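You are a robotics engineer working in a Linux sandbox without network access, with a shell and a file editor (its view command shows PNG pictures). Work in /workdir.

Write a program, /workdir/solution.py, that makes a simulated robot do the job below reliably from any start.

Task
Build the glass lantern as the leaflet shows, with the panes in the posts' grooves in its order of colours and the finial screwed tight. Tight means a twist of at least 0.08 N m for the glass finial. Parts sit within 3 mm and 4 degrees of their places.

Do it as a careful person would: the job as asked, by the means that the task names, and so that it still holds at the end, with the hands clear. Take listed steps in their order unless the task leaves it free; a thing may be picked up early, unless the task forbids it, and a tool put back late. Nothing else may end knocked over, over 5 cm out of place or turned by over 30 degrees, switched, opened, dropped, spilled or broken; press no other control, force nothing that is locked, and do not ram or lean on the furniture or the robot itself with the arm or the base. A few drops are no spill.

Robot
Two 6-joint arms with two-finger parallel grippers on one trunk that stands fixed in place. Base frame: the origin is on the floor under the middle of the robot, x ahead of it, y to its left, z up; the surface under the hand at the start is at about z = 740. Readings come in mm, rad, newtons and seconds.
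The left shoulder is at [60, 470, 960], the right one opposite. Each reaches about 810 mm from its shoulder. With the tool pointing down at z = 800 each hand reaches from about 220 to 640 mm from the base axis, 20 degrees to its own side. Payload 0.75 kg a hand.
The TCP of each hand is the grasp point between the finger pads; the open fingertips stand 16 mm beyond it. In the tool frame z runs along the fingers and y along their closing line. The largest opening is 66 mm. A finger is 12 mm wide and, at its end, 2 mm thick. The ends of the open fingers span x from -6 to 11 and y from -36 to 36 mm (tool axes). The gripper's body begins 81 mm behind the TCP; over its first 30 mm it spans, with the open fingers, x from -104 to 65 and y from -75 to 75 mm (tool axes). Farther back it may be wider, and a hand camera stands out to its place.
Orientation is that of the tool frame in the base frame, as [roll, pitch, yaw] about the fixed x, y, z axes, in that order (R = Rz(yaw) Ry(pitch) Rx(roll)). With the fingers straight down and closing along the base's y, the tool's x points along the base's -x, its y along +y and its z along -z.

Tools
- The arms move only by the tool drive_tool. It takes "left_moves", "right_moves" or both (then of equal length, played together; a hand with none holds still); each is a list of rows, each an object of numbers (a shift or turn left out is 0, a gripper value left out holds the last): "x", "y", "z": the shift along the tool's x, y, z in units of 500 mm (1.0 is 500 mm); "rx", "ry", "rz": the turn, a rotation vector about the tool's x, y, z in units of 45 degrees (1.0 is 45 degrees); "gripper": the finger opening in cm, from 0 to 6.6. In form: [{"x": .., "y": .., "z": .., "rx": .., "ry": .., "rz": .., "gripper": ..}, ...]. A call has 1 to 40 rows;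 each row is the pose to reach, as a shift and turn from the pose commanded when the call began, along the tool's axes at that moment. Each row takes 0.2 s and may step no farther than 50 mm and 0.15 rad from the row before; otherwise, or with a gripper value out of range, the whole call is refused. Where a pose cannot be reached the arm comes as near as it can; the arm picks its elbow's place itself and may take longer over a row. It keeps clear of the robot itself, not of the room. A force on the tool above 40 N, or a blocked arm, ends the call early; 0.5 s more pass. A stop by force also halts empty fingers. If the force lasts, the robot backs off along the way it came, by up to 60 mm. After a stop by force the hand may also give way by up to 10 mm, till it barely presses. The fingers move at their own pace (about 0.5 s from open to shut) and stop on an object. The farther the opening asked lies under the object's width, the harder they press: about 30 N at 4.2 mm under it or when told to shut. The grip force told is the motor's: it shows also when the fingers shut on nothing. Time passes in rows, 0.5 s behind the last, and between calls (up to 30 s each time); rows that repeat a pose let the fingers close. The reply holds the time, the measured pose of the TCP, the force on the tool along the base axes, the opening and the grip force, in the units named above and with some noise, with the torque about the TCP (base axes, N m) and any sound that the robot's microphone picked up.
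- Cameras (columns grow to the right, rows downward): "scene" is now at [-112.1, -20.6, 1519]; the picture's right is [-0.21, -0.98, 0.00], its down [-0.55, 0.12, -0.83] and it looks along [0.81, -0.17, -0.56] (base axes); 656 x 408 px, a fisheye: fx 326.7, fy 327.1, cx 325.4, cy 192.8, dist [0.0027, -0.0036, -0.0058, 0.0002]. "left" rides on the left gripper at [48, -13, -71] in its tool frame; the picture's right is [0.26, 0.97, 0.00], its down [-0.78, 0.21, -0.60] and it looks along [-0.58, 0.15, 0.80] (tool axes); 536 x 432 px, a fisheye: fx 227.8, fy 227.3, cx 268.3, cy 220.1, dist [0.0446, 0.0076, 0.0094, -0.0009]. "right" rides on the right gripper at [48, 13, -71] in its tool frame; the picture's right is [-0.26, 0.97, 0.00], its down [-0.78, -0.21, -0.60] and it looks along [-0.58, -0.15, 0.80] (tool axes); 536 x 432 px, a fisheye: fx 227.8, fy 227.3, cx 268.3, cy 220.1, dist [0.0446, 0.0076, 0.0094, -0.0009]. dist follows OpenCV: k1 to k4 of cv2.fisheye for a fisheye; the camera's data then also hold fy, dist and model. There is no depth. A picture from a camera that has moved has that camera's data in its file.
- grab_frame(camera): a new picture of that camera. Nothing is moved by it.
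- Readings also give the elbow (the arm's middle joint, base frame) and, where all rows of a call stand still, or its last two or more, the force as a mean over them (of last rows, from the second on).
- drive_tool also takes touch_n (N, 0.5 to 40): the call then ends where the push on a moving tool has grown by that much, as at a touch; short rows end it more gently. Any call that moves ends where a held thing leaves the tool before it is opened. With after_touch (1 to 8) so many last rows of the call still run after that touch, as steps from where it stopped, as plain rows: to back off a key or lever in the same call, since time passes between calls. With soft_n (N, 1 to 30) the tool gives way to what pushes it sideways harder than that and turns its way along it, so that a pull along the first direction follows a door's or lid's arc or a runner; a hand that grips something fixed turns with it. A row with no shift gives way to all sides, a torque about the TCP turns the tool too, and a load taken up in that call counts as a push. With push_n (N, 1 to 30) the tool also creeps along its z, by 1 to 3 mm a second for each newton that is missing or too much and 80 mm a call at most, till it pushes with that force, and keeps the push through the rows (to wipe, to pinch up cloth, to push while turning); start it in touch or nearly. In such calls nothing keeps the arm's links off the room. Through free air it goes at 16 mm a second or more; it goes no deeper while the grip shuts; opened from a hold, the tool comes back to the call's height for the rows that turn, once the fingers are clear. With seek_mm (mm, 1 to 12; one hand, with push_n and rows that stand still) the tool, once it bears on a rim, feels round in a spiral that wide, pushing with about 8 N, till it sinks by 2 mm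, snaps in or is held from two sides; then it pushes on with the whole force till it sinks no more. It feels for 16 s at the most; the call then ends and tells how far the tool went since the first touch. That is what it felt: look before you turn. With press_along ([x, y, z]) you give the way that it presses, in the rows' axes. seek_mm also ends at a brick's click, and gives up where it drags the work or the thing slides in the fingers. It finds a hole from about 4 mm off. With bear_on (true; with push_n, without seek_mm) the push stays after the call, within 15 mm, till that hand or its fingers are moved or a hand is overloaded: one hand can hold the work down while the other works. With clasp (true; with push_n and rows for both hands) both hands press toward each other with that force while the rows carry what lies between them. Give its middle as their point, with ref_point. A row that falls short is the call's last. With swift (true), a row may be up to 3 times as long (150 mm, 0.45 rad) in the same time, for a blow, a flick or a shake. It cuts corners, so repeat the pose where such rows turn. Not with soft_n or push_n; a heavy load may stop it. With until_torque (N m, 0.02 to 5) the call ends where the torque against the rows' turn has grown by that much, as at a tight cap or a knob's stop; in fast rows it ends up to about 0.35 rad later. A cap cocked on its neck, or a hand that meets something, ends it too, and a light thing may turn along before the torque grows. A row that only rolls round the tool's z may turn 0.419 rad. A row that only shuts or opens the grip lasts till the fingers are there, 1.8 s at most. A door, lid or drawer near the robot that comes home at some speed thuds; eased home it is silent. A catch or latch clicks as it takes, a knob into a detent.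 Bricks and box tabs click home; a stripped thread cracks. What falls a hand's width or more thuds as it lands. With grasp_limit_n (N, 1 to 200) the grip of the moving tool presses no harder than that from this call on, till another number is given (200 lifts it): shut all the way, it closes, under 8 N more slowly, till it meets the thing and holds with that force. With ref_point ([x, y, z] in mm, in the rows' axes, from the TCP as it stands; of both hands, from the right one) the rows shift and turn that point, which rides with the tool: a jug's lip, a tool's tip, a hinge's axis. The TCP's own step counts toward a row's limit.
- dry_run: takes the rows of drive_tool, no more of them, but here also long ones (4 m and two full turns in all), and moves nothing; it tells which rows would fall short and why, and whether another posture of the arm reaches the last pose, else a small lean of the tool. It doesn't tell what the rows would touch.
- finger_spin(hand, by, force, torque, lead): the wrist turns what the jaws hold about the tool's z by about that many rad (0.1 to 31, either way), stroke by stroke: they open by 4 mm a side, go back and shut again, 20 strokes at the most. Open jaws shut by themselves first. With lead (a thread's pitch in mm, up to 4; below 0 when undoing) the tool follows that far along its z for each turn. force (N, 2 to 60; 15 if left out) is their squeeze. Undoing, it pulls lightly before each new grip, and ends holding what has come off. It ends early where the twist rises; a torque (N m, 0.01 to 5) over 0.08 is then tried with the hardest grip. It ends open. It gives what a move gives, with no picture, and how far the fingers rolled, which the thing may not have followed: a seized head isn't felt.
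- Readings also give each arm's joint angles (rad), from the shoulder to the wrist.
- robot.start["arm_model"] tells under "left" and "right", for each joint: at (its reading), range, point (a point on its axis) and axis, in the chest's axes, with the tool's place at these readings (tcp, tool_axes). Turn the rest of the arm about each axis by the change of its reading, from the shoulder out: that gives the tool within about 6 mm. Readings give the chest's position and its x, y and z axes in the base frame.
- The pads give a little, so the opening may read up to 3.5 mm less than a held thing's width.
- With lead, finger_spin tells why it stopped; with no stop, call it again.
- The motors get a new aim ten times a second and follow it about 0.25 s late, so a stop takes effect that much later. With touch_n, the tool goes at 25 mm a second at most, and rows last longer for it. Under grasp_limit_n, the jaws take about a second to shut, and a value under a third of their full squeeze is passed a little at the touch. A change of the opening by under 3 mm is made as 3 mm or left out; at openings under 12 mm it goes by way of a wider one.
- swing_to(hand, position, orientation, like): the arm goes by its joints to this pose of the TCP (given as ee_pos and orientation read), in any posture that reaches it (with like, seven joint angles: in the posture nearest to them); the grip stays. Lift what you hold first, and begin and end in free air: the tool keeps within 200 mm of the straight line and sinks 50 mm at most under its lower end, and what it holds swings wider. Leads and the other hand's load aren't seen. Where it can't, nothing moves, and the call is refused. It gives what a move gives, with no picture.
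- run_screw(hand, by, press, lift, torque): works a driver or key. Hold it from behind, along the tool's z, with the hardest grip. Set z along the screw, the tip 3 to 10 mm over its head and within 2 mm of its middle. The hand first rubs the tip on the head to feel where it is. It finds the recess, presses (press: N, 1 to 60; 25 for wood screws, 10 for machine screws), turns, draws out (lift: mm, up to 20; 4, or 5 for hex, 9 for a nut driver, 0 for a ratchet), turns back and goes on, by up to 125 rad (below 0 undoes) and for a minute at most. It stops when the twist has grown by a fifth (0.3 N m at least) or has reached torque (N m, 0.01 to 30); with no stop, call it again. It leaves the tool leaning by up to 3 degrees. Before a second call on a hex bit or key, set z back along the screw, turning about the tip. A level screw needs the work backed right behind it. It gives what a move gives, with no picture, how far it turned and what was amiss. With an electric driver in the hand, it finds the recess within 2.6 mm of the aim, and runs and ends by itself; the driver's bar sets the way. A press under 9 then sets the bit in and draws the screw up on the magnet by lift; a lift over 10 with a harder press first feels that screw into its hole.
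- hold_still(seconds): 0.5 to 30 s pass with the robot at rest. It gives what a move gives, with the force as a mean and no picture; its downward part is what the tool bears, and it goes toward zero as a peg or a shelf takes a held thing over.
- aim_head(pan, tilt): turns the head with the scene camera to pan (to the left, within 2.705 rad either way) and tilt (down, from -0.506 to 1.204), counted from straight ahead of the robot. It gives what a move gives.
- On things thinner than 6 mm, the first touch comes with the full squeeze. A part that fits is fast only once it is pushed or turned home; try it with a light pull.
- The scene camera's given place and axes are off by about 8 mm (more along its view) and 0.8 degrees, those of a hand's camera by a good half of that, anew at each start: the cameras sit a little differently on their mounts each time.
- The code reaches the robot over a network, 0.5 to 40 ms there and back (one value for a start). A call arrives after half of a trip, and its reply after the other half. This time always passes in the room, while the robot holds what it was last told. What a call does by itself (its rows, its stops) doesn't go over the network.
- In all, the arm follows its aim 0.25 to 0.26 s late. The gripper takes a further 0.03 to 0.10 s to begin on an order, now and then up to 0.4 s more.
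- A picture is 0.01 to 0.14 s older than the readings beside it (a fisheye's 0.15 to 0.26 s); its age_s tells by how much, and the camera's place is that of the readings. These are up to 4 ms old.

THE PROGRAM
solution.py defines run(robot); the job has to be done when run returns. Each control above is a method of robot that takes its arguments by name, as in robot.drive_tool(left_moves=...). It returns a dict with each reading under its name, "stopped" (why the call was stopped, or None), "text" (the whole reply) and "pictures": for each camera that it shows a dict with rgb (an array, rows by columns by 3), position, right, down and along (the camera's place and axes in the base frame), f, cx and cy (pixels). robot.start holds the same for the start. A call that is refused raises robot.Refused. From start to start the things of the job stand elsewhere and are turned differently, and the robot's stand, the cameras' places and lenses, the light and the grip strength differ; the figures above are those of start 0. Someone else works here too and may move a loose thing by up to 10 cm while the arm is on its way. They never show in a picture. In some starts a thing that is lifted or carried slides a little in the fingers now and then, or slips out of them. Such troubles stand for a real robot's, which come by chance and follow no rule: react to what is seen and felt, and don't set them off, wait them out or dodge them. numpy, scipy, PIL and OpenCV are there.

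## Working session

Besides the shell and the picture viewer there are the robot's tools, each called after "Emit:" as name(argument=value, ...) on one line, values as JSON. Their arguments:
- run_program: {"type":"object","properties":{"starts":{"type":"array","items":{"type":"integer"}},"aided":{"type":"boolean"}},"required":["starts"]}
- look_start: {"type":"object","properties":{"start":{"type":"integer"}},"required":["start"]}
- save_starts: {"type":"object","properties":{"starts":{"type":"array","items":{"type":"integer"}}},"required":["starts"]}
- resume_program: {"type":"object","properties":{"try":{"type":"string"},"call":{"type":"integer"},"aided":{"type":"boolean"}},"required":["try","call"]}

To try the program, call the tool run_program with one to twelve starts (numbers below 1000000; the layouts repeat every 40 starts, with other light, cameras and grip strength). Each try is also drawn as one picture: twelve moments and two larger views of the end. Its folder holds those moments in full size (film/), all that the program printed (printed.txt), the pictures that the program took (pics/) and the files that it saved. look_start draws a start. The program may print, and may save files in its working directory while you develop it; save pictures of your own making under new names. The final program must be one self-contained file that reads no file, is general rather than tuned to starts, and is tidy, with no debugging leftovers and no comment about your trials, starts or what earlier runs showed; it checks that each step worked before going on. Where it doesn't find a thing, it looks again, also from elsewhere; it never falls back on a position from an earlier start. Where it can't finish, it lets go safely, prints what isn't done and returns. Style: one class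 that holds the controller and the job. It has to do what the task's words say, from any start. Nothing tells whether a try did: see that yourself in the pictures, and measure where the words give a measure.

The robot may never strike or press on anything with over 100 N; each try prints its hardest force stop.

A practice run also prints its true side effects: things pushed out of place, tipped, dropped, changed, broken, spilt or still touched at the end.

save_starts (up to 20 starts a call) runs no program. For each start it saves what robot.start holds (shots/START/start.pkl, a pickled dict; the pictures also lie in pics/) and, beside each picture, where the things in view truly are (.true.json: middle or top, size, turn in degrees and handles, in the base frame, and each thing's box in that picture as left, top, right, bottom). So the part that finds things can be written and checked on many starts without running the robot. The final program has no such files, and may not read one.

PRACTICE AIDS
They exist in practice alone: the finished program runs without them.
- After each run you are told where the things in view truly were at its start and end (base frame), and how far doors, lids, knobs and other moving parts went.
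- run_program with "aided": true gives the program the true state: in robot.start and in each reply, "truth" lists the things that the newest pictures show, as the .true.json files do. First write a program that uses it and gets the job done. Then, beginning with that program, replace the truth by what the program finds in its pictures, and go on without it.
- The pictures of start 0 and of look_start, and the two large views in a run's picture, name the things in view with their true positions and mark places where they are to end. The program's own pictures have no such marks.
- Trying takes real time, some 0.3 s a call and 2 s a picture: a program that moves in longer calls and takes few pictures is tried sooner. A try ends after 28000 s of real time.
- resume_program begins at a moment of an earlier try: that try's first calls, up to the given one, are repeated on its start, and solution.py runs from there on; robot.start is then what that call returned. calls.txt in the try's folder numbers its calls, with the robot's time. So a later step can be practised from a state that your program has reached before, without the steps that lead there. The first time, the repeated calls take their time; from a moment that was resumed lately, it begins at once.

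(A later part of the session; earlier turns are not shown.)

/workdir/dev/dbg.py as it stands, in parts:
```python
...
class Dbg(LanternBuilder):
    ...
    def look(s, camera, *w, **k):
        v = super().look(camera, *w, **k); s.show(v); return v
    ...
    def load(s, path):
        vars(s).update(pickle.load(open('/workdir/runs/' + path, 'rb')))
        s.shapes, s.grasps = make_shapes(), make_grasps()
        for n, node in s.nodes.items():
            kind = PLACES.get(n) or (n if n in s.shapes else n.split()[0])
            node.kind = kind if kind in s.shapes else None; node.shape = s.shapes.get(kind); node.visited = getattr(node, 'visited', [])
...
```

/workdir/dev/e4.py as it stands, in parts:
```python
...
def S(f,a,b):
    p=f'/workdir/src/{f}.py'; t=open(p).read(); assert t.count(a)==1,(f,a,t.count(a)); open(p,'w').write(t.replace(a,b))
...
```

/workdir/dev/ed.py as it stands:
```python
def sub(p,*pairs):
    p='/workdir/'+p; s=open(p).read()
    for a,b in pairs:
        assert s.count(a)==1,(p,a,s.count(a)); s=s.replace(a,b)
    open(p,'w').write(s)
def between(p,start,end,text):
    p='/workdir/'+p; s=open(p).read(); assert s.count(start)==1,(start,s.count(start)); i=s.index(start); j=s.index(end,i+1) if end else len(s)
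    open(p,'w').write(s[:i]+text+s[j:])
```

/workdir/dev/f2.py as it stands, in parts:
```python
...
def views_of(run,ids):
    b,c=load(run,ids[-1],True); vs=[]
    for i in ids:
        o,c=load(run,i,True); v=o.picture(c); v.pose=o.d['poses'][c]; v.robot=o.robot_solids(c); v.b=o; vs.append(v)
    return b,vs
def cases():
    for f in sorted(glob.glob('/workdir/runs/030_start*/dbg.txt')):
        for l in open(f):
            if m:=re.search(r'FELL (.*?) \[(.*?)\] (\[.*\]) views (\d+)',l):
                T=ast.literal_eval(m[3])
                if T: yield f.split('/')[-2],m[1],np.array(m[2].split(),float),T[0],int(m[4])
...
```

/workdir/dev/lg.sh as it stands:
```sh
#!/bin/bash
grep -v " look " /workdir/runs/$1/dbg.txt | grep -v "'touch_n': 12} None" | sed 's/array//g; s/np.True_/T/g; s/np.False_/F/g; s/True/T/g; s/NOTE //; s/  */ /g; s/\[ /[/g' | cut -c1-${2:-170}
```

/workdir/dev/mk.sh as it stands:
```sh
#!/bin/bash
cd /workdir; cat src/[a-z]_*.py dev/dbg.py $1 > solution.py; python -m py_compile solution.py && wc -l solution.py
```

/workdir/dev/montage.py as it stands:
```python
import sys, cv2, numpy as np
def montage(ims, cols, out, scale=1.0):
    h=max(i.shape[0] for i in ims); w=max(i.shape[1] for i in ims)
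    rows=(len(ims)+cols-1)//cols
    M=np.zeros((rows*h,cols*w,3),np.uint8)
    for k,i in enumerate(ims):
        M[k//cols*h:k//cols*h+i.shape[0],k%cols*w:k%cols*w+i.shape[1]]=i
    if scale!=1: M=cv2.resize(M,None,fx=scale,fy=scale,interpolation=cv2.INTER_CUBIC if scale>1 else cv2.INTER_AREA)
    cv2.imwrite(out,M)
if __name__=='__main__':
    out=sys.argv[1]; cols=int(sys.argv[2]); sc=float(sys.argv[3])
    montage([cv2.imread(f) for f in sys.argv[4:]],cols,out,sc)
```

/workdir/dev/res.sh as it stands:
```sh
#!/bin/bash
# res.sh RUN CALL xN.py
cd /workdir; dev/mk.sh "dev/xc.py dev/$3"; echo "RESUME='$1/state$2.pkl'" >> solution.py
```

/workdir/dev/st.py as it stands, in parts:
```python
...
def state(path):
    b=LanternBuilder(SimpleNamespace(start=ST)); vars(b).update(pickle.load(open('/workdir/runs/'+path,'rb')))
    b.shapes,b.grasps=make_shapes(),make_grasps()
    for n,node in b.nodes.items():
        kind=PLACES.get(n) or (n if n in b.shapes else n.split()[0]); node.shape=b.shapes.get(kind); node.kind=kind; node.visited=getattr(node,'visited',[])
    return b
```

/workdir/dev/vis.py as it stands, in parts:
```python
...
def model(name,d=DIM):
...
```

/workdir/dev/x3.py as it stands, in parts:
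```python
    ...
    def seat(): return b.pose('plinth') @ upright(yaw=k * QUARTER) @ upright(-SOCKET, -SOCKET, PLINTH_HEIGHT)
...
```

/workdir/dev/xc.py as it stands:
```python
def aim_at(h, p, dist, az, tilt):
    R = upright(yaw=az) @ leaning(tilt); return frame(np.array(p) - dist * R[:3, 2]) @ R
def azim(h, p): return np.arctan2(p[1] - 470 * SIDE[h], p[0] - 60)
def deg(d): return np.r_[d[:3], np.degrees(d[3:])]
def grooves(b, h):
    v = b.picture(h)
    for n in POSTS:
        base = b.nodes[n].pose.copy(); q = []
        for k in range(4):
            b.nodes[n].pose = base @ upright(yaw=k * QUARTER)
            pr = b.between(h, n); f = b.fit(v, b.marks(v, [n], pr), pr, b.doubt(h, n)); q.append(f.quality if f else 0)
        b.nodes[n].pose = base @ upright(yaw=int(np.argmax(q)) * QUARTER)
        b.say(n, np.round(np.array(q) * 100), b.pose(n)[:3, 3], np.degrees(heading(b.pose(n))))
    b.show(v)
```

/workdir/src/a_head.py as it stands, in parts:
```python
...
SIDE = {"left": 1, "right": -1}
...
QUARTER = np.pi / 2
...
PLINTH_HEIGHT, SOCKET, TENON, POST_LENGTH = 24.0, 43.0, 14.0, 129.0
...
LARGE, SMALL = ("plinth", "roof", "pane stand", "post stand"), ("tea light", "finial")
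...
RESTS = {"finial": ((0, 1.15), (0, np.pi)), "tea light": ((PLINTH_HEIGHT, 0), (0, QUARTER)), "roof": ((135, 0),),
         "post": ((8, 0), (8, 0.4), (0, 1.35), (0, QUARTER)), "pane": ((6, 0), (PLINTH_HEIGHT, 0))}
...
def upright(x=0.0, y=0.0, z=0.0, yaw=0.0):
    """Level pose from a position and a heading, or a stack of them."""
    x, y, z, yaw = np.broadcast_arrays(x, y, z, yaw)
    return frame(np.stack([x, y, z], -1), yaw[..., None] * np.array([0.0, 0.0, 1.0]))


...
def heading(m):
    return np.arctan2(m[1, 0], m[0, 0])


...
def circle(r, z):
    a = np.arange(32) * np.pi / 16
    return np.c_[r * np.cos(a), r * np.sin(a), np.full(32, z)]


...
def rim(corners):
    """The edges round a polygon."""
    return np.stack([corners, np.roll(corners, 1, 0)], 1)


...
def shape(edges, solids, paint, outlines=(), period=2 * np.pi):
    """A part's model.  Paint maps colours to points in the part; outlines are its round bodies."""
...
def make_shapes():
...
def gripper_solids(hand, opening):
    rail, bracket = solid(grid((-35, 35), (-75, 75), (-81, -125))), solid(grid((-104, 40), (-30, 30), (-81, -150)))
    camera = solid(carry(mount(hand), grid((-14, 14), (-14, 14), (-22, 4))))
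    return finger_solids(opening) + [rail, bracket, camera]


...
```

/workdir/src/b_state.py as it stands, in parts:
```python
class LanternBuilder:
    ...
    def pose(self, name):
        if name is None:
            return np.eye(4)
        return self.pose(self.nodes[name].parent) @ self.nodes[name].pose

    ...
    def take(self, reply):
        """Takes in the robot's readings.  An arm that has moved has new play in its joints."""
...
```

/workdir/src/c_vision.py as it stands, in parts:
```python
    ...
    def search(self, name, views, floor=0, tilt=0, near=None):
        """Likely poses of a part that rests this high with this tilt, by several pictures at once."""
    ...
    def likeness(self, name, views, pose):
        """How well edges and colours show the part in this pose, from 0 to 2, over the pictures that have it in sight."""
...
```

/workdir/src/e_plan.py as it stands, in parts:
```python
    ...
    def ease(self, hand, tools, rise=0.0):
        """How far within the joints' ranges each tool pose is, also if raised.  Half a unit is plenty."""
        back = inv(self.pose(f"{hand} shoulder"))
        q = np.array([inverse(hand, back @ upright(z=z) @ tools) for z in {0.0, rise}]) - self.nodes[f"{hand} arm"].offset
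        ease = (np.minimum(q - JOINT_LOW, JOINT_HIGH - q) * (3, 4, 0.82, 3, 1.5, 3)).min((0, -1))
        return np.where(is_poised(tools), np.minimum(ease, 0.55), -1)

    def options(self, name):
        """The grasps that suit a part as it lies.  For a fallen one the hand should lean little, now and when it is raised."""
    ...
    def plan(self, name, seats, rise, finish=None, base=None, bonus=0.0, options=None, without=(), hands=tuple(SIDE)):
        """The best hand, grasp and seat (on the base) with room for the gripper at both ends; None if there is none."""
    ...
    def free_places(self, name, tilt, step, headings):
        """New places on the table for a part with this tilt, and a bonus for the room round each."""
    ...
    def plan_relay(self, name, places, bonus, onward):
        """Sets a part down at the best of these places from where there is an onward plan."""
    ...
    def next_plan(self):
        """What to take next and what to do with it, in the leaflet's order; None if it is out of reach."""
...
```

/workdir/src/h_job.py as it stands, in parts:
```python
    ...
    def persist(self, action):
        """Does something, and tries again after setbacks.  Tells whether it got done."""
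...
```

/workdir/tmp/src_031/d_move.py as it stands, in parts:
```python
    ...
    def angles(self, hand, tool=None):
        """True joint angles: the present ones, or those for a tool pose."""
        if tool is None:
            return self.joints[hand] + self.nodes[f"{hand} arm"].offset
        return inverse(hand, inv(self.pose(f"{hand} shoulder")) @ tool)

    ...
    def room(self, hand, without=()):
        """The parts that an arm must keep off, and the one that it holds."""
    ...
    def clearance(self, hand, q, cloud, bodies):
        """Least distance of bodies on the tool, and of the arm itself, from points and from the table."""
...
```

```bash
cd /workdir/dev; cat st.py rv.py; cat > f10.py <<'E'
from st import *
b=state('033_start1/state191.pkl'); name='post 0'; m=b.pose(name)
print(m.round(2)); print({n:(b.pose(n)[:3,3].round(),np.degrees(heading(b.pose(n))).round()) for n in LARGE+SMALL})
tk=b.options(name); cloud=b.room('left',[]).cloud
for h in SIDE:
    e=b.ease(h,m@tk.poses,35); c=np.array([b.clearance(h,b.angles(h,t),cloud,gripper_solids(h,tk.opening)) for t in m@tk.poses])
    print(h,len(e),(e>.03).sum(),((e>.03)&(c>4)).sum(),c[e>.03].max() if (e>.03).any() else 0)
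    for i in np.where((e>.03)&(c>4))[0][:40]: print('  ',tk.poses[i][:3,3].round(),tk.poses[i][:3,2].round(2),e[i].round(2),c[i].round())
pl,bo=b.free_places(name,QUARTER,40,12); print(len(pl))
p=b.plan(name,pl,30,None,bonus=bo); print(p)
E
python f10.py
```

```text
from mock import *
def state(path):
    b=LanternBuilder(SimpleNamespace(start=ST)); vars(b).update(pickle.load(open('/workdir/runs/'+path,'rb')))
    b.shapes,b.grasps=make_shapes(),make_grasps()
    for n,node in b.nodes.items():
        kind=PLACES.get(n) or (n if n in b.shapes else n.split()[0]); node.shape=b.shapes.get(kind); node.kind=kind; node.visited=getattr(node,'visited',[])
    return b
# reload a recorded look offline
import sys,glob,json,pickle,time
src=''.join(open(f).read() for f in sorted(glob.glob('/workdir/src/[a-z]_*.py'))); exec(compile(src,'src','exec'))
np.set_printoptions(precision=2,suppress=True,linewidth=200)
ST=pickle.load(open('/workdir/shots/0/start.pkl','rb'))
def deg(d): return np.r_[d[:3],np.degrees(d[3:])]
def load(run,i,after=False):
    d=pickle.load(open(f'/workdir/runs/{run}/v{i:03d}.pkl','rb')); s=pickle.loads(d['before'])
    b=LanternBuilder(SimpleNamespace(start=ST,grab_frame=lambda camera:{'pictures':{camera:d['data']}})); vars(b).update(s)
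    for n,node in b.nodes.items():
        kind=n if n in b.shapes else n.split()[0]; node.shape=b.shapes.get(kind); node.kind=kind
        if after: node.pose=inv(d['poses'][node.parent])@d['poses'][n] if node.parent else d['poses'][n]
    b.log=[]; b.report=lambda v,n,m,ft,seen: b.log.append(f"{n} {len(m.points)} q{ft.quality:.2f} c{ft.colour:.2f} s{ft.surprise:.0f}{'' if seen else ' NO'}")
    b.note=lambda *a: b.log.append(' '.join(str(deg(x).round(1) if np.shape(x)==(6,) else round(x,2) if isinstance(x,float) else x) for x in a))
    b.d=d; return b,d['camera']
def draw(b,view,sc=2,crop=None,names=None,gamma=.7):
    im=cv2.resize((255*(b.d['data']['rgb'][:,:,::-1]/255.)**gamma).astype(np.uint8),None,fx=sc,fy=sc,interpolation=cv2.INTER_CUBIC)
    for n in b.parts() if names is None else names:
        P=b.between(view.camera,n); m=b.marks(view,[n],P)
        for u in (project(view,carry(P,m.points))+.5)*sc-.5: cv2.circle(im,(int(u[0]*16),int(u[1]*16)),12,(255,0,255),-1,cv2.LINE_AA,4)
    if isinstance(crop,tuple):
        n,z,r=crop; c=project(view,carry(b.between(view.camera,n),np.array([[0,0,z]])))[0]; c=np.clip(c,r,np.array(view.open.shape[::-1])-r).astype(int); crop=[*(c-r),*(c+r)]
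    if crop: im=np.ascontiguousarray(im[int(crop[1]*sc):int(crop[3]*sc),int(crop[0]*sc):int(crop[2]*sc)])
    return im
from montage import montage
def show(ims,cols): montage(ims,cols,'/workdir/tmp/m.png')
[[ -0.     0.84   0.54 379.89]
 [ -0.    -0.54   0.84 118.72]
 [  1.     0.     0.   749.  ]
 [  0.     0.     0.     1.  ]]
{'plinth': (array([315.,  35., 740.]), np.float64(20.0)), 'roof': (array([385., 284., 740.]), np.float64(-42.0)), 'pane stand': (array([ 388., -140.,  740.]), np.float64(-68.0)), 'post stand': (array([549., 344., 740.]), np.float64(-99.0)), 'tea light': (array([315.,  35., 764.]), np.float64(-100.0)), 'finial': (array([484., 124., 740.]), np.float64(1.0))}
left 176 176 116 6.59881549089798
   [12.  0. 85.] [-0.87  0.   -0.5 ] 0.55 6.0
   [12.  0. 84.] [-0.9   0.   -0.43] 0.55 7.0
   [12.  0. 84.] [-0.93  0.   -0.36] 0.55 6.0
   [12.  0. 83.] [-0.96  0.   -0.29] 0.55 6.0
   [12.  0. 82.] [-0.98  0.   -0.22] 0.55 6.0
   [12.  0. 81.] [-0.99  0.   -0.15] 0.55 6.0
   [12.  0. 80.] [-1.    0.   -0.07] 0.55 7.0
   [12.  0. 79.] [-1.  0.  0.] 0.55 7.0
   [12.  0. 78.] [-1.    0.    0.08] 0.55 7.0
   [11.  0. 77.] [-0.99  0.    0.15] 0.55 6.0
   [11.  0. 76.] [-0.97  0.    0.23] 0.55 6.0
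   [11.  0. 76.] [-0.95  0.    0.3 ] 0.55 7.0
   [10.  0. 75.] [-0.93  0.    0.37] 0.55 7.0
   [ 9.  0. 74.] [-0.9   0.    0.44] 0.55 6.0
   [ 9.  0. 73.] [-0.86  0.    0.5 ] 0.55 6.0
   [11. -0. 88.] [-0.96  0.   -0.29] 0.55 6.0
   [11. -0. 88.] [-0.98  0.   -0.22] 0.55 6.0
   [11. -0. 87.] [-0.99  0.   -0.15] 0.55 6.0
   [12. -0. 86.] [-1.    0.   -0.07] 0.55 7.0
   [12. -0. 85.] [-1.  0.  0.] 0.55 7.0
   [12. -0. 84.] [-1.    0.    0.08] 0.55 7.0
   [12. -0. 83.] [-0.99  0.    0.15] 0.55 6.0
   [12. -0. 82.] [-0.97  0.    0.23] 0.55 6.0
   [12. -0. 81.] [-0.95  0.    0.3 ] 0.55 6.0
   [12. -0. 80.] [-0.93  0.    0.37] 0.55 7.0
   [12. -0. 79.] [-0.9   0.    0.44] 0.55 6.0
   [12. -0. 79.] [-0.86  0.    0.5 ] 0.55 6.0
   [12. -0. 78.] [-0.82  0.    0.57] 0.55 6.0
   [11. -0. 77.] [-0.78  0.    0.63] 0.55 6.0
   [ 12.   0. 110.] [-0.93  0.   -0.36] 0.55 5.0
   [ 12.   0. 109.] [-0.96  0.   -0.29] 0.55 6.0
   [ 12.   0. 108.] [-0.98  0.   -0.22] 0.55 6.0
   [ 12.   0. 107.] [-0.99  0.   -0.15] 0.55 6.0
   [ 12.   0. 106.] [-1.    0.   -0.07] 0.55 7.0
   [ 12.   0. 105.] [-1.  0.  0.] 0.55 7.0
   [ 12.   0. 104.] [-1.    0.    0.08] 0.55 7.0
   [ 11.   0. 103.] [-0.99  0.    0.15] 0.55 6.0
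   [ 11.   0. 102.] [-0.97  0.    0.23] 0.55 6.0
   [ 11.   0. 102.] [-0.95  0.    0.3 ] 0.55 6.0
   [ 10.   0. 101.] [-0.93  0.    0.37] 0.55 6.0
right 176 3 2 4.294110864591488
   [12. -0. 26.] [-0.82  0.    0.57] 0.03 4.0
   [11. -0. 25.] [-0.78  0.    0.63] 0.25 4.0
246
None
```

View /workdir/runs/033_start1/film.png

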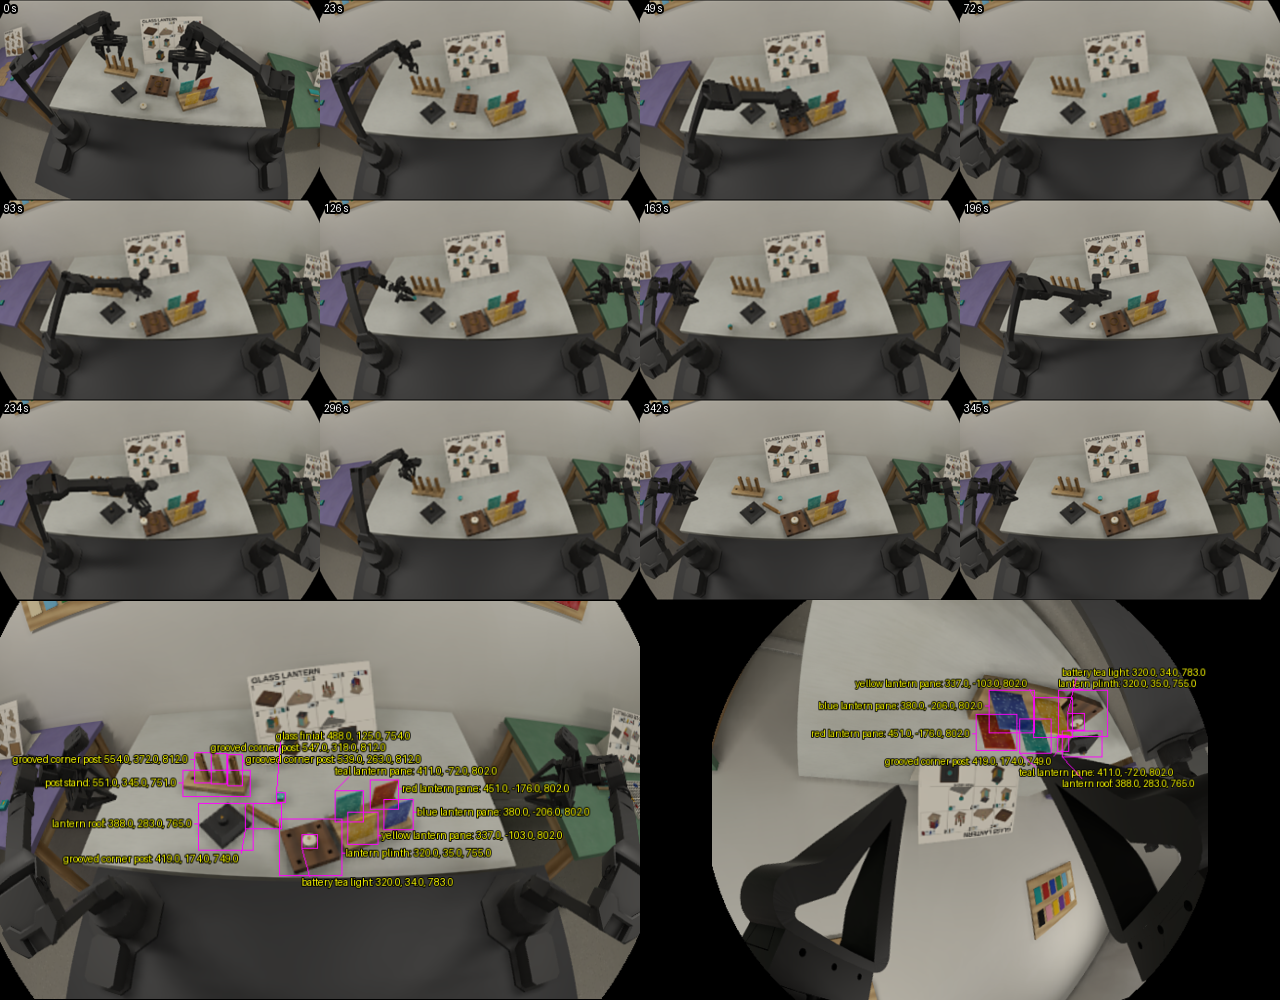

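```bash
cd /workdir/dev; python - <<'E'
from e4 import *
S(E,'''        if not model.period:
            places = places @ upright(yaw=self.random.integers(12, size=len(places)) * np.pi / 6)
        return self.plan_relay(name, places, bonus, lambda''','''        x, y, z = self.pose(name)[2, :3]
        rolls = self.random.integers(12, size=len(places)) if z < -0.85 else np.rint(np.arctan2(y, -x) * 6 / np.pi)
        return self.plan_relay(name, places @ upright(yaw=rolls * np.pi / 6), bonus, lambda''')
S(A,'''RESTS = {"finial": ((0, 1.15), (0, np.pi)), "tea light": ((PLINTH_HEIGHT, 0), (0, QUARTER)), "roof": ((135, 0),),
         "post": ((8, 0), (8, 0.4), (0, 1.35), (0, QUARTER)), "pane": ((6, 0), (PLINTH_HEIGHT, 0))}''','''RESTS = {"finial": ((0, 1.15), (0, QUARTER), (0, np.pi)), "tea light": ((PLINTH_HEIGHT, 0), (0, QUARTER)),
         "post": ((8, 0), (8, 0.4), (0, 1.35), (0, QUARTER)), "pane": ((6, 0), (PLINTH_HEIGHT, 0)), "roof": ((135, 0),)}''')
E
cat > f10.py <<'E'
from st import *
b=state('033_start1/state191.pkl'); t=time.time(); p=b.next_plan(); print(p.name,p.finish.__name__,p.hand,p.score,p.seat.round(2),time.time()-t)
E
python f10.py; cat f5.py; for r in 033_start1 033_start4; do grep -n -E "look|TRUTH|search finial" ../runs/$r/dbg.txt | grep -B1 -A12 "TRUTH finial" | cut -c1-150 | head -40; done
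```

```text
post 0 set_down left 0.3785666780321585 [[ -0.     0.5    0.87 264.14]
 [ -0.    -0.87   0.5  367.75]
 [  1.     0.     0.   749.  ]
 [  0.     0.     0.     1.  ]] 0.14002132415771484
from st import *
import re
def wt(b,p): return np.arcsin(-(b.pose(p.name)@p.grasp)[2,0])
def one(a):
    path,seed=a; b=state(path); rs=np.random.default_rng(seed); t0=time.time()
    p=b.next_plan(); name=p.name
    if name not in POSTS or len(sys.argv)>2: name='finial'
    if name=='finial' and b.nodes[name].parent is not None: return ''
    tl=QUARTER if name in POSTS else rs.choice([1.15,np.pi])
    while True:
        m=upright(rs.uniform(290,520),rs.uniform(-300,350),0,rs.uniform(0,6.3))@resting(b.nodes[name].shape,0,tl)
        if b.gaps(name,m,b.parts([name]))>(12 if name in POSTS else 18) and b.on_table(name,m[None])[0]: break
    b.nodes[name].parent,b.nodes[name].pose=None,m; b.seated.discard(name); pickle.dump((path,name,m),open(f'../tmp/case{seed}.pkl','wb'))
    o=f'{seed} {path[9:]} {name} n{len(b.seated)} ({m[0,3]:.0f},{m[1,3]:.0f}) t{tl:.1f} gap{b.gaps(name,m,b.parts([name])):.0f}: '
    for _ in range(5):
        p=b.plan_post() if name in POSTS else b.plan_loose(name)
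        if p is None: o+='NONE!!'; break
        o+=f'{p.finish.__name__[:3]}{p.hand[0]} {wt(b,p):.1f}>{tilt(p):.1f} z{p.grasp[2,3]:.0f} s{p.score*100:.0f}, '
        if p.finish.__name__!='set_down': break
        b.nodes[name].visited.append(p.seat); s=p.seat
        if name=='finial' and s[2,2]<.5: s=upright(*s[:2,3],0,np.arctan2(s[1,2],s[0,2])+rs.normal()*.4)@resting(b.nodes[name].shape,0,1.15)
        b.nodes[name].pose=s
    else: o+='LOOP!!'
    return o+f' {time.time()-t0:.0f}s'
if __name__=='__main__':
    J=[]
    for f in sorted(glob.glob('/workdir/runs/029_start*/dbg.txt')):
        t=open(f).read(); r=f.split('/')[-2]
        c=re.findall(r'DUMP (\d+)\n.*PLAN (post|roof)',t)
        J+=[f'{r}/state{n}.pkl' for n,k in c][:6]
    from multiprocessing import Pool
    with Pool(2) as P:
        for o in P.imap(one,[(j,i+int(sys.argv[1])) for i,j in enumerate(J)]):
            if o: print(o,flush=True)
61:[79 143s] look 32 scene plinth 149 q0.87 c0.97 s0, roof 146 q0.71 c0.97 s0, pane stand 254 q0.73 c0.97 s1, post stand 309 q0.70 c0.77 s0
62:[79 143s] TRUTH finial [([282.0, 398.0, 754.0], -60.0, 90)]
65:[81 151s] look 33 left finial 87 q0.54 c0.64 s4
66:[83 153s] look 34 left finial 125 q0.44 c0.65 s3 NO
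68:[87 163s] look 35 scene plinth 149 q0.87 c0.96 s0, roof 146 q0.71 c0.97 s0, pane stand 253 q0.72 c0.97 s1, post stand 311 q0.70 c0.76 s0, tea light
70:[88 163s] look 36 left plinth 133 q0.90 c0.89 s4, roof 225 q0.77 c0.97 s1, post stand 315 q0.78 c0.87 s1, tea light 34 q0.82 c0.85 s0, finial 26 q0
71:[89 163s] look 37 right plinth 92 q0.85 c0.79 s1, roof 72 q0.76 c0.93 s1, pane stand 317 q0.73 c0.85 s1, tea light 24 q0.81 c0.81 s0, finial 23 q0.
72:[89 163s] search finial (271,390,748) 1.50 (200,272,748) 0.72 (281,399,768) 0.92 (489,289,768) 0.76 (279,398,740) 1.31 (760,-101,740) 0.76 (700,110
73:[91 167s] look 38 left roof 214 q0.72 c0.97 s0, pane stand 66 q0.72 c0.40 s0, post stand 220 q0.76 c0.88 s1, finial 39 q0.65 c0.68 s0
75:[93 170s] look 39 left roof 244 q0.77 c0.97 s2, post stand 178 q0.73 c0.84 s4, tea light 52 q0.74 c0.85 s0, finial 39 q0.59 c0.70 s0
76:[93 170s] search finial (270,391,748) 1.54 (296,156,748) 0.88 (281,399,768) 0.89 (299,168,768) 0.91 (279,398,740) 1.34 (697,86,740) 0.77 (700,135,7
80:[95 175s] look 40 left roof 226 q0.72 c0.92 s0, finial 75 q0.64 c0.93 s4
81:[97 177s] look 41 left roof 80 q0.84 c0.79 s1, finial 95 q0.60 c0.92 s2
82:[99 179s] look 42 left roof 53 q0.87 c0.76 s0, finial 131 q0.53 c0.90 s2
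--
89:[110 196s] look 46 scene plinth 149 q0.86 c0.97 s0, roof 99 q0.70 c0.97 s0, pane stand 254 q0.75 c0.97 s1
90:[110 196s] TRUTH finial [([488.0, 125.0, 754.0], -175.0, 0)]
93:[112 200s] look 47 left plinth 272 q0.94 c0.73 s9, roof 193 q0.76 c0.96 s1, tea light 113 q0.80 c0.82 s6
94:[114 202s] look 48 left plinth 170 q0.89 c0.71 s7, roof 150 q0.84 c0.92 s2, tea light 159 q0.81 c0.91 s3
95:[116 204s] look 49 left plinth 137 q0.82 c0.72 s5, roof 114 q0.90 c0.84 s0, tea light 192 q0.79 c0.62 s4
98:[119 208s] look 50 left plinth 196 q0.91 c0.72 s2, roof 167 q0.71 c0.93 s0, tea light 144 q0.82 c0.36 s0
102:[125 220s] look 51 scene plinth 149 q0.82 c0.89 s0, roof 145 q0.69 c0.97 s0, pane stand 255 q0.71 c0.97 s0, post stand 307 q0.71 c0.77 s0, tea lig
103:[126 220s] look 52 left plinth 133 q0.85 c0.73 s4, roof 228 q0.74 c0.97 s0, pane stand 163 q0.76 c0.60 s0, post stand 310 q0.78 c0.88 s1, tea ligh
105:[127 220s] look 53 right plinth 92 q0.84 c0.73 s0, roof 72 q0.76 c0.92 s0, pane stand 316 q0.73 c0.86 s1, tea light 22 q0.81 c0.80 s1
107:[129 226s] look 54 left plinth 255 q0.90 c0.57 s1, pane stand 170 q0.68 c0.78 s1, tea light 74 q0.17 c0.34 s1 NO, finial 48 q0.74 c0.91 s5
108:[131 229s] look 55 left plinth 327 q0.87 c0.81 s1, roof 264 q0.76 c0.98 s2, pane stand 181 q0.79 c0.82 s4, post stand 184 q0.77 c0.91 s0, tea ligh
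112:[133 234s] look 56 left plinth 310 q0.94 c0.75 s1, roof 191 q0.74 c0.95 s1, pane stand 153 q0.56 c0.57 s2, post stand 117 q0.91 c0.95 s0, tea ligh
113:[135 236s] look 57 left plinth 339 q0.93 c0.76 s1, roof 73 q0.84 c0.90 s0, pane stand 162 q0.56 c0.71 s1, tea light 158 q0.96 c0.73 s1
114:[137 238s] look 58 left plinth 331 q0.89 c0.73 s2, pane stand 161 q0.60 c0.70 s2, tea light 194 q0.96 c0.88 s1
44:[66 134s] look 24 scene plinth 151 q0.87 c0.97 s2, roof 148 q0.72 c0.97 s1, pane stand 260 q0.78 c0.97 s3, post stand 315 q0.71 c0.79 s1
45:[66 134s] TRUTH finial [([482.0, -400.0, 754.0], 0.0, 90)]
48:[68 138s] look 25 right pane stand 106 q0.75 c0.86 s3, finial 77 q0.52 c0.54 s0
49:[70 140s] look 26 right pane stand 54 q0.87 c0.86 s1, finial 105 q0.52 c0.53 s1
50:[72 142s] look 27 right finial 137 q0.52 c0.55 s1
51:[74 144s] look 28 right finial 139 q0.53 c0.56 s0
54:[77 147s] look 29 right pane stand 66 q0.80 c0.87 s2, finial 111 q0.29 c0.59 s1 NO
56:[81 154s] look 30 scene plinth 151 q0.88 c0.97 s0, roof 148 q0.71 c0.97 s0, pane stand 255 q0.78 c0.97 s1, post stand 314 q0.71 c0.80 s1, tea light
57:[82 154s] look 31 left plinth 119 q0.92 c0.90 s1, roof 205 q0.77 c0.97 s2, pane stand 78 q0.85 c0.71 s0, post stand 318 q0.78 c0.88 s1, tea light 2
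58:[83 154s] look 32 right plinth 137 q0.93 c0.85 s1, roof 89 q0.81 c0.94 s0, pane stand 328 q0.74 c0.89 s1, post stand 154 q0.64 c0.88 s0, tea light 
60:[85 158s] look 33 right pane stand 67 q0.78 c0.89 s2, finial 111 q0.31 c0.56 s1 NO
62:[90 168s] look 34 right pane stand 60 q0.77 c0.85 s4, finial 114 q0.34 c0.48 s1 NO
64:[97 180s] look 35 scene plinth 151 q0.88 c0.97 s0, roof 148 q0.72 c0.97 s0, pane stand 255 q0.78 c0.97 s1, post stand 314 q0.71 c0.79 s0, tea light
65:[98 180s] look 36 left plinth 119 q0.88 c0.89 s1, roof 205 q0.75 c0.98 s2, pane stand 81 q0.78 c0.69 s1, post stand 318 q0.78 c0.88 s2, tea light 2
--
107:[153 278s] look 59 scene plinth 151 q0.88 c0.98 s0, roof 148 q0.72 c0.97 s0, pane stand 83 q0.78 c0.95 s0, post stand 312 q0.71 c0.78 s0
108:[153 278s] TRUTH finial [([303.0, -305.0, 754.0], 67.0, 0)]
111:[155 287s] look 60 right plinth 243 q0.90 c0.69 s8, roof 138 q0.80 c0.93 s1, pane stand 144 q0.73 c0.91 s1, post stand 265 q0.81 c0.85 s0, tea lig
112:[157 289s] look 61 right plinth 262 q0.90 c0.67 s4, roof 139 q0.76 c0.88 s2, pane stand 79 q0.58 c0.89 s2, post stand 242 q0.85 c0.88 s0, tea ligh
113:[159 291s] look 62 right plinth 323 q0.89 c0.50 s2, roof 142 q0.73 c0.82 s1, post stand 231 q0.85 c0.76 s0, tea light 163 q0.78 c0.85 s0
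114:[161 292s] look 63 right plinth 293 q0.91 c0.51 s2, roof 144 q0.74 c0.77 s1, post stand 235 q0.83 c0.79 s0, tea light 169 q0.85 c0.86 s1
117:[164 296s] look 64 right plinth 190 q0.89 c0.69 s1, roof 144 q0.77 c0.86 s1, pane stand 75 q0.68 c0.89 s1, tea light 130 q0.81 c0.62 s1
121:[170 309s] look 65 scene plinth 151 q0.88 c0.97 s0, roof 148 q0.73 c0.98 s0, pane stand 256 q0.78 c0.97 s0, post stand 312 q0.71 c0.78 s0, tea lig
122:[171 309s] look 66 left plinth 119 q0.91 c0.87 s0, roof 205 q0.79 c0.98 s0, pane stand 83 q0.80 c0.66 s0, post stand 320 q0.77 c0.87 s0, tea light
123:[172 309s] look 67 right plinth 135 q0.95 c0.84 s2, roof 87 q0.81 c0.92 s0, pane stand 332 q0.72 c0.92 s2, post stand 196 q0.63 c0.84 s0, tea ligh
125:[174 315s] look 68 left plinth 224 q0.91 c0.64 s5, roof 92 q0.98 c0.93 s2, pane stand 251 q0.69 c0.60 s1, post stand 98 q0.83 c0.90 s0, tea light 
126:[176 318s] look 69 left plinth 283 q0.91 c0.90 s5, roof 271 q0.75 c0.98 s3, pane stand 71 q0.89 c0.82 s0, post stand 103 q0.83 c0.89 s0, tea light
131:[178 324s] look 70 left plinth 195 q0.95 c0.81 s4, roof 360 q0.74 c0.97 s3, pane stand 148 q0.60 c0.86 s0, post stand 111 q0.93 c0.89 s0, tea ligh
132:[180 326s] look 71 left plinth 200 q0.93 c0.86 s1, roof 208 q0.80 c0.92 s6, pane stand 155 q0.65 c0.87 s0, tea light 151 q0.90 c0.84 s0
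```

```bash
cd /workdir/dev; cat > f11.py <<'E'
from f2 import *
import itertools
base=make_shapes()['finial']
knob,collar=base.solids
V={'now':([rim(circle(8.9,0)),rim(circle(14,22))],[knob]),
   'collar':([rim(circle(8.9,0)),rim(circle(14,22))],[knob,collar]),
   'collar+low':([rim(circle(8.9,0)),rim(circle(14,22)),rim(circle(14,12.7))],[knob,collar]),
   'collar+neck':([rim(circle(8.9,0)),rim(circle(14,22)),rim(circle(8.9,9))],[knob,collar])}
C=[('033_start1',[35,36,37,38,39],(282,398),90),('033_start4',[25,26,27,28],(482,-400),90)]
for c in cases():
    if c[1]=='finial': C.append((c[0],[c[4]+k for k in (0,1,2,4,5)],c[3][0][:2],c[3][2]))
def one(a):
    (run,ids,at,T),k=a
    try: b,vs=views_of(run,ids)
    except FileNotFoundError: return ''
    node=b.nodes['finial']; node.shape=shape(V[k][0],base.solids,base.paint,V[k][1],0); o=f'{run} t{T} {k:12}'
    for rest in [*RESTS['finial'],(0,0)]:
        fs=b.search('finial',vs,*rest,np.array(at)); ls=[b.likeness('finial',vs,p) for p in fs]; o+=f' {rest[1]:.1f}:{max(ls):.2f}'
    return o
from multiprocessing import Pool
with Pool(2) as P:
    for o in P.imap(one,list(itertools.product(C,V))): print(o,flush=True)
E
python f11.py
```

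```text
033_start1 t90 now          1.1:1.48 1.6:1.69 3.1:0.93 0.0:1.35
033_start1 t90 collar       1.1:1.56 1.6:1.71 3.1:0.98 0.0:1.37
033_start1 t90 collar+low   1.1:1.55 1.6:1.71 3.1:0.84 0.0:1.35
033_start1 t90 collar+neck  1.1:1.47 1.6:1.71 3.1:0.97 0.0:1.34
033_start4 t90 now          1.1:1.35 1.6:1.51 3.1:0.79 0.0:1.09
033_start4 t90 collar       1.1:1.38 1.6:1.58 3.1:0.80 0.0:1.09
033_start4 t90 collar+low   1.1:1.44 1.6:1.54 3.1:0.80 0.0:1.21
033_start4 t90 collar+neck  1.1:1.44 1.6:1.59 3.1:0.83 0.0:1.12
030_start0 t180 now          1.1:1.12 1.6:1.23 3.1:1.71 0.0:1.17
030_start0 t180 collar       1.1:1.10 1.6:1.25 3.1:1.68 0.0:1.14
030_start0 t180 collar+low   1.1:1.12 1.6:1.20 3.1:1.67 0.0:1.14
030_start0 t180 collar+neck  1.1:1.14 1.6:1.20 3.1:1.63 0.0:1.13
030_start1 t0 now          1.1:1.49 1.6:1.23 3.1:1.22 0.0:1.67
030_start1 t0 collar       1.1:1.44 1.6:1.20 3.1:1.14 0.0:1.66
030_start1 t0 collar+low   1.1:1.45 1.6:1.17 3.1:1.14 0.0:1.65
030_start1 t0 collar+neck  1.1:1.49 1.6:1.21 3.1:1.11 0.0:1.67
030_start10 t0 now          1.1:1.46 1.6:1.24 3.1:1.18 0.0:1.72
030_start10 t0 collar       1.1:1.44 1.6:1.24 3.1:1.12 0.0:1.71
030_start10 t0 collar+low   1.1:1.43 1.6:1.16 3.1:1.14 0.0:1.71
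030_start10 t0 collar+neck  1.1:1.41 1.6:1.20 3.1:1.13 0.0:1.72
030_start12 t0 now          1.1:1.54 1.6:1.26 3.1:1.17 0.0:1.70
030_start12 t0 collar       1.1:1.52 1.6:1.18 3.1:1.20 0.0:1.69
030_start12 t0 collar+low   1.1:1.52 1.6:1.25 3.1:1.15 0.0:1.70
030_start12 t0 collar+neck  1.1:1.53 1.6:1.18 3.1:1.16 0.0:1.69
030_start13 t0 now          1.1:1.37 1.6:1.30 3.1:1.19 0.0:1.69
030_start13 t0 collar       1.1:1.36 1.6:1.30 3.1:1.07 0.0:1.68
030_start13 t0 collar+low   1.1:1.39 1.6:1.16 3.1:1.15 0.0:1.68
030_start13 t0 collar+neck  1.1:1.36 1.6:1.17 3.1:1.08 0.0:1.70
030_start7 t66 now          1.1:1.57 1.6:1.56 3.1:0.89 0.0:1.33
030_start7 t66 collar       1.1:1.62 1.6:1.55 3.1:0.89 0.0:1.39
030_start7 t66 collar+low   1.1:1.67 1.6:1.54 3.1:0.84 0.0:1.34
030_start7 t66 collar+neck  1.1:1.67 1.6:1.58 3.1:0.91 0.0:1.37
```

```bash
cd /workdir; cat dev/x12.py; dev/lg.sh 029_start345 | tail -32; grep -n "finial" runs/029_start345/printed.txt | head
```

```text
def job(b): b.build()
[384 658s] search finial (308,-225,740) 1.11 (322,-199,740) 0.79 (286,-140,740) 0.73 (216,-331,740) 0.79
[386 662s] search finial (308,-226,740) 1.13 (759,7,740) 0.81 (320,-196,740) 0.78 (286,-149,740) 0.76
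[388 664s] search finial (307,-225,740) 1.08 (756,11,740) 0.89 (760,234,740) 0.85 (322,-198,740) 0.78
[390 668s] jump finial [1.1 -2. -0.1 -0. -0. 0. ] 0.66 0.86 F [1.3 0.4 0.1]
[390 668s] search finial (307,-224,740) 1.10 (759,7,740) 0.84 (321,-197,740) 0.75 (286,-140,740) 0.75
[393 676s] search finial (307,-224,740) 1.09 (759,10,740) 0.85 (287,-139,740) 0.77 (322,-199,740) 0.79
[395 680s] search finial (307,-224,740) 1.10 (757,9,740) 0.82 (322,-199,740) 0.81 (385,-151,740) 0.73
[395 680s] DUMP 395
[395 680s] PLAN finial start_thread right 0.5 0.0 [0. 0. 176.5] F [2.8 -1.7 0.5]
[400 690s] SETBACK the finial is not seen where it should be F [0.2 -0.5 1. ]
[406 697s] jump finial [-7. -1.9 -0. -0. 0. 0. ] 0.54 0.86 F
[406 697s] search finial (306,-222,740) 1.10 (762,-11,740) 0.87 (219,-408,740) 0.76 (322,-193,740) 0.81
[408 701s] jump finial [5.7 1.3 -0.1 0. -0. -0. ] 0.67 0.95 F [-0.4 -1.2 -0.6]
[408 701s] search finial (306,-222,740) 1.16 (320,-198,740) 0.86 (287,-139,740) 0.71 (223,-210,740) 0.73
[410 703s] search finial (306,-224,740) 1.15 (321,-197,740) 0.78 (287,-138,740) 0.67 (223,-207,740) 0.75
[412 706s] search finial (306,-223,740) 1.17 (287,-138,740) 0.70 (321,-197,740) 0.75 (223,-212,740) 0.71
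[414 709s] search finial (307,-225,740) 1.16 (760,11,740) 0.87 (321,-198,740) 0.82 (286,-138,740) 0.71
[416 712s] search finial (307,-223,740) 1.17 (764,11,740) 0.95 (288,-137,740) 0.70 (322,-197,740) 0.77
[419 721s] search finial (307,-225,740) 1.16 (764,9,740) 0.95 (350,-187,740) 0.83 (287,-138,740) 0.70
[421 724s] search finial (307,-223,740) 1.16 (321,-200,740) 0.79 (292,-136,740) 0.74 (223,-212,740) 0.68
[421 724s] DUMP 421
[421 724s] PLAN finial start_thread right 0.49 0.0 [0. 0. 176.5] F [1.5 -1.7 0. ]
[426 735s] SETBACK the finial is not seen where it should be F [0.4 0.4 0.7]
[430 741s] jump finial [2.9 4. -0. -0. -0. -0. ] 0.47 0.98 F
[431 741s] jump finial [4. -4.5 -0. 0. -0. 0. ] 0.61 0.75 F
[432 741s] search finial (307,-225,740) 1.09 (761,-12,740) 0.91 (220,-388,740) 0.73 (385,-150,740) 0.82
[434 745s] search finial (308,-225,740) 1.13 (220,-388,740) 0.75 (215,-328,740) 0.79 (322,-199,740) 0.78
[436 749s] search finial (306,-225,740) 1.14 (763,9,740) 0.86 (321,-199,740) 0.78 (279,-110,740) 0.78
[438 751s] search finial (307,-225,740) 1.13 (755,12,740) 0.92 (217,-390,740) 0.72 (215,-330,740) 0.79
[440 754s] search finial (308,-225,740) 1.13 (762,7,740) 0.90 (323,-199,740) 0.76 (278,-109,740) 0.76
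[443 763s] search finial (307,-225,740) 1.13 (761,8,740) 0.90 (322,-197,740) 0.76 (278,-109,740) 0.75
[445 766s] search finial (308,-225,740) 1.14 (763,10,740) 0.84 (321,-198,740) 0.75 (351,-181,740) 0.77
1:Setback: the finial is not seen where it should be
2:Setback: the finial is not seen where it should be
3:Setback: the finial is not seen where it should be
4:Setback: the finial is not seen where it should be
5:Setback: the finial is not seen where it should be
6:Not done: finial
```

```bash
cd /workdir; dev/lg.sh 029_start345 | grep -n -E "DUMP|PLAN|SETBACK" | tail -22; grep -l RESUME dev/*.py; cat dev/x11.py | head -20; cat > dev/x16.py <<'E'
def job(b):
    b.load(RESUME)
    for _ in range(12):
        if 'finial' in b.seated or not b.persist(b.step): break
    b.persist(b.put_back); b.persist(b.clear_hands); b.look('scene')
E
dev/res.sh 029_start345 371 x16.py
```

```text
104:[220 390s] PLAN pane 2 glaze right 0.54 0.3 [43. -0. 24.] F [0.3 0.4 -1.5]
117:[247 438s] DUMP 247
118:[247 438s] PLAN pane 1 glaze right 0.55 0.15 [0. -43. 24.] F [0.4 0.2 -1. ]
130:[274 485s] DUMP 274
131:[274 485s] PLAN finial set_down right -0.44 0.9 [330. -325. 740.] F [0.2 0.8 -0.9]
135:[295 513s] DUMP 295
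136:[295 513s] PLAN roof insert left 0.48 0.45 [0. 0. 131.] F [1.2 0.9 -2.2]
144:[321 553s] DUMP 321
145:[321 553s] PLAN finial start_thread right 0.5 0.0 [0. 0. 176.5] F [0.1 -1. -1.5]
146:[326 564s] SETBACK the finial is not seen where it should be F [0.1 -1.2 0.4]
155:[347 597s] DUMP 347
156:[347 597s] PLAN finial start_thread right 0.5 0.0 [0. 0. 176.5] F [2. -0.9 -0.5]
157:[352 607s] SETBACK the finial is not seen where it should be F [0.3 -0.6 1.2]
168:[371 638s] DUMP 371
169:[371 638s] PLAN finial start_thread right 0.5 0.0 [0. 0. 176.5] F [1.3 -1.3 -0.8]
170:[376 648s] SETBACK the finial is not seen where it should be F [0.5 0.1 0.1]
183:[395 680s] DUMP 395
184:[395 680s] PLAN finial start_thread right 0.5 0.0 [0. 0. 176.5] F [2.8 -1.7 0.5]
185:[400 690s] SETBACK the finial is not seen where it should be F [0.2 -0.5 1. ]
196:[421 724s] DUMP 421
197:[421 724s] PLAN finial start_thread right 0.49 0.0 [0. 0. 176.5] F [1.5 -1.7 0. ]
198:[426 735s] SETBACK the finial is not seen where it should be F [0.4 0.4 0.7]
dev/x10.py
dev/x11.py
dev/x9.py
def job(b):
    b.load(RESUME); b.take(b.robot.start)
    name = 'finial'
    plan = b.plan(name, b.pose('roof') @ LIGHT_SEATS @ upright(z=BOSS - PLINTH_HEIGHT), 25, steep=True); hand = plan.hand
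    b.pick(plan)
    seat = inv(b.pose('roof')) @ plan.seat
    b.bring(hand, name, b.pose('roof') @ seat @ upright(z=30))
    def say(tag):
        b.loosen(name, (.3,.3,.5,.005,.005,.0)); b.loosen('roof', (.3,.3,.1,.002,.002,.005)); v = b.look(hand, 'roof', name)
        b.note(tag, b.rel('roof', name)[:3] - (0, 0, BOSS), b.rel('plinth', 'roof'), b.rel(hand + ' tool', name)[:3], b.angles(hand)[5], b.tr('finial'), b.tr('roof'), b.tr('plinth'), np.array(b.reading[hand + '_wrist_torque']) * 100)
    def roll(to, step, **o):
        s = -SIDE[hand]; turn = to - s * b.aim[hand][5]; n = int(abs(turn) / step) + 1
        r = b.take(b.robot.drive_tool(**{hand + '_moves': [dict(rz=float(turn * (i + 1) / n / (np.pi / 4))) for i in range(n)]}, **o))
        b.aim[hand] = b.joints[hand] if r['stopped'] else np.r_[b.aim[hand][:5], s * to]
        return r['stopped']
    def here(z):
        return b.pose('roof') @ upright(z=BOSS + z, yaw=heading(b.between('roof', name)))
    roll(-2.8, .4); b.check_hold(hand, name, .7)
    for z in (16, 12, 12):
        b.steer(hand, name, [here(z)], 4); say(f'z{z}')
1928 solution.py
```

```bash
cd /workdir; cat > dev/x16.py <<'E'
def job(b):
    b.load(RESUME); b.take(b.robot.start)
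    for _ in range(12):
        if 'finial' in b.seated or not b.persist(b.step): break
    b.persist(b.put_back); b.persist(b.clear_hands); b.look('scene')
E
dev/res.sh 029_start345 321 x16.py; grep -n "Try\|try" runs/029_start345/calls.txt | head -3; head -3 runs/029_start345/calls.txt | cut -c1-200
```

```text
1928 solution.py
1 3.8 s drive_tool
2 7.9 s drive_tool
3 9.1 s aim_head
```

Emit:
resume_program(try="029_start345", call=321)

```text
start 345: the program ran to its end; ended at 564 s after 5 calls; force stops 0; side effects: none; picture: runs/034_start345/film.png
truly, at the start (base frame, mm): lantern plinth middle [449.0, -4.0, 755.0], turned -87.0 degrees; grooved corner post middle [595.0, 307.0, 812.0], turned -112.0 degrees; grooved corner post middle [575.0, 256.0, 812.0], turned -112.0 degrees; grooved corner post middle [554.0, 205.0, 812.0], turned -22.0 degrees; grooved corner post middle [533.0, 154.0, 812.0], turned 158.0 degrees; teal lantern pane middle [457.0, -188.0, 802.0], turned -65.0 degrees; yellow lantern pane middle [385.0, -222.0, 802.0], turned -65.0 degrees; red lantern pane middle [502.0, -291.0, 802.0], turned -65.0 degrees; blue lantern pane middle [433.0, -323.0, 802.0], turned -65.0 degrees; battery tea light middle [337.0, -11.0, 759.0], turned -171.0 degrees; lantern roof middle [363.0, 163.0, 765.0], turned -84.0 degrees; glass finial middle [584.0, 34.0, 754.0], turned 58.0 degrees; pane stand middle [444.0, -256.0, 753.0], turned -65.0 degrees; post stand middle [564.0, 231.0, 751.0], turned -112.0 degrees
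truly, at the end (base frame, mm): lantern plinth middle [350.0, -43.0, 755.0], turned -89.0 degrees; grooved corner post middle [306.0, -1.0, 814.0], turned -89.0 degrees; grooved corner post middle [392.0, 1.0, 814.0], turned -179.0 degrees; grooved corner post middle [307.0, -86.0, 814.0], turned 0.0 degrees; grooved corner post middle [393.0, -85.0, 814.0], turned 91.0 degrees; teal lantern pane middle [350.0, -86.0, 820.0], turned 1.0 degrees; red lantern pane middle [349.0, 0.0, 820.0], turned 1.0 degrees; blue lantern pane middle [307.0, -44.0, 820.0], turned -90.0 degrees; lantern roof middle [349.0, -42.0, 896.0], turned 1.0 degrees; glass finial middle [312.0, -218.0, 754.0], turned -126.0 degrees; pane stand middle [443.0, -257.0, 753.0], turned -65.0 degrees
name] = self.pose(name)[:2, 3], [view]
    ~~~~~~~~~~~~~^^^^^^
TypeError: 'set' object does not support item assignment
```

```bash
cd /workdir; sed -i 's/b.take(b.robot.start)/b.take(b.robot.start); b.doubtful = {}/' dev/x16.py; dev/res.sh 029_start345 321 x16.py
```

```text
1928 solution.py
```

Emit:
resume_program(try="029_start345", call=321)

```text
start 345: the program ran to its end; ended at 898 s after 200 calls; force stops 0; side effects: none; picture: runs/035_start345/film.png
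truly, at the start (base frame, mm): lantern plinth middle [449.0, -4.0, 755.0], turned -87.0 degrees; grooved corner post middle [595.0, 307.0, 812.0], turned -112.0 degrees; grooved corner post middle [575.0, 256.0, 812.0], turned -112.0 degrees; grooved corner post middle [554.0, 205.0, 812.0], turned -22.0 degrees; grooved corner post middle [533.0, 154.0, 812.0], turned 158.0 degrees; teal lantern pane middle [457.0, -188.0, 802.0], turned -65.0 degrees; yellow lantern pane middle [385.0, -222.0, 802.0], turned -65.0 degrees; red lantern pane middle [502.0, -291.0, 802.0], turned -65.0 degrees; blue lantern pane middle [433.0, -323.0, 802.0], turned -65.0 degrees; battery tea light middle [337.0, -11.0, 759.0], turned -171.0 degrees; lantern roof middle [363.0, 163.0, 765.0], turned -84.0 degrees; glass finial middle [584.0, 34.0, 754.0], turned 58.0 degrees; pane stand middle [444.0, -256.0, 753.0], turned -65.0 degrees; post stand middle [564.0, 231.0, 751.0], turned -112.0 degrees
truly, at the end (base frame, mm): lantern plinth middle [350.0, -43.0, 755.0], turned -89.0 degrees; grooved corner post middle [307.0, 0.0, 814.0], turned -90.0 degrees; grooved corner post middle [393.0, 1.0, 814.0], turned -180.0 degrees; grooved corner post middle [307.0, -86.0, 814.0], turned 0.0 degrees; grooved corner post middle [393.0, -85.0, 814.0], turned 89.0 degrees; teal lantern pane middle [350.0, -86.0, 820.0], turned 0.0 degrees; yellow lantern pane middle [393.0, -43.0, 820.0], turned -91.0 degrees; red lantern pane middle [350.0, 1.0, 820.0], turned 0.0 degrees; blue lantern pane middle [307.0, -43.0, 820.0], turned -90.0 degrees; lantern roof middle [350.0, -42.0, 896.0], turned 0.0 degrees; glass finial middle [350.0, -42.0, 929.0], turned 47.0 degrees; pane stand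 middle [443.0, -257.0, 753.0], turned -65.0 degrees
Setback: the finial is not seen where it should be
Setback: the fingers did not close on the finial
Setback: the fingers did not close on the finial
```

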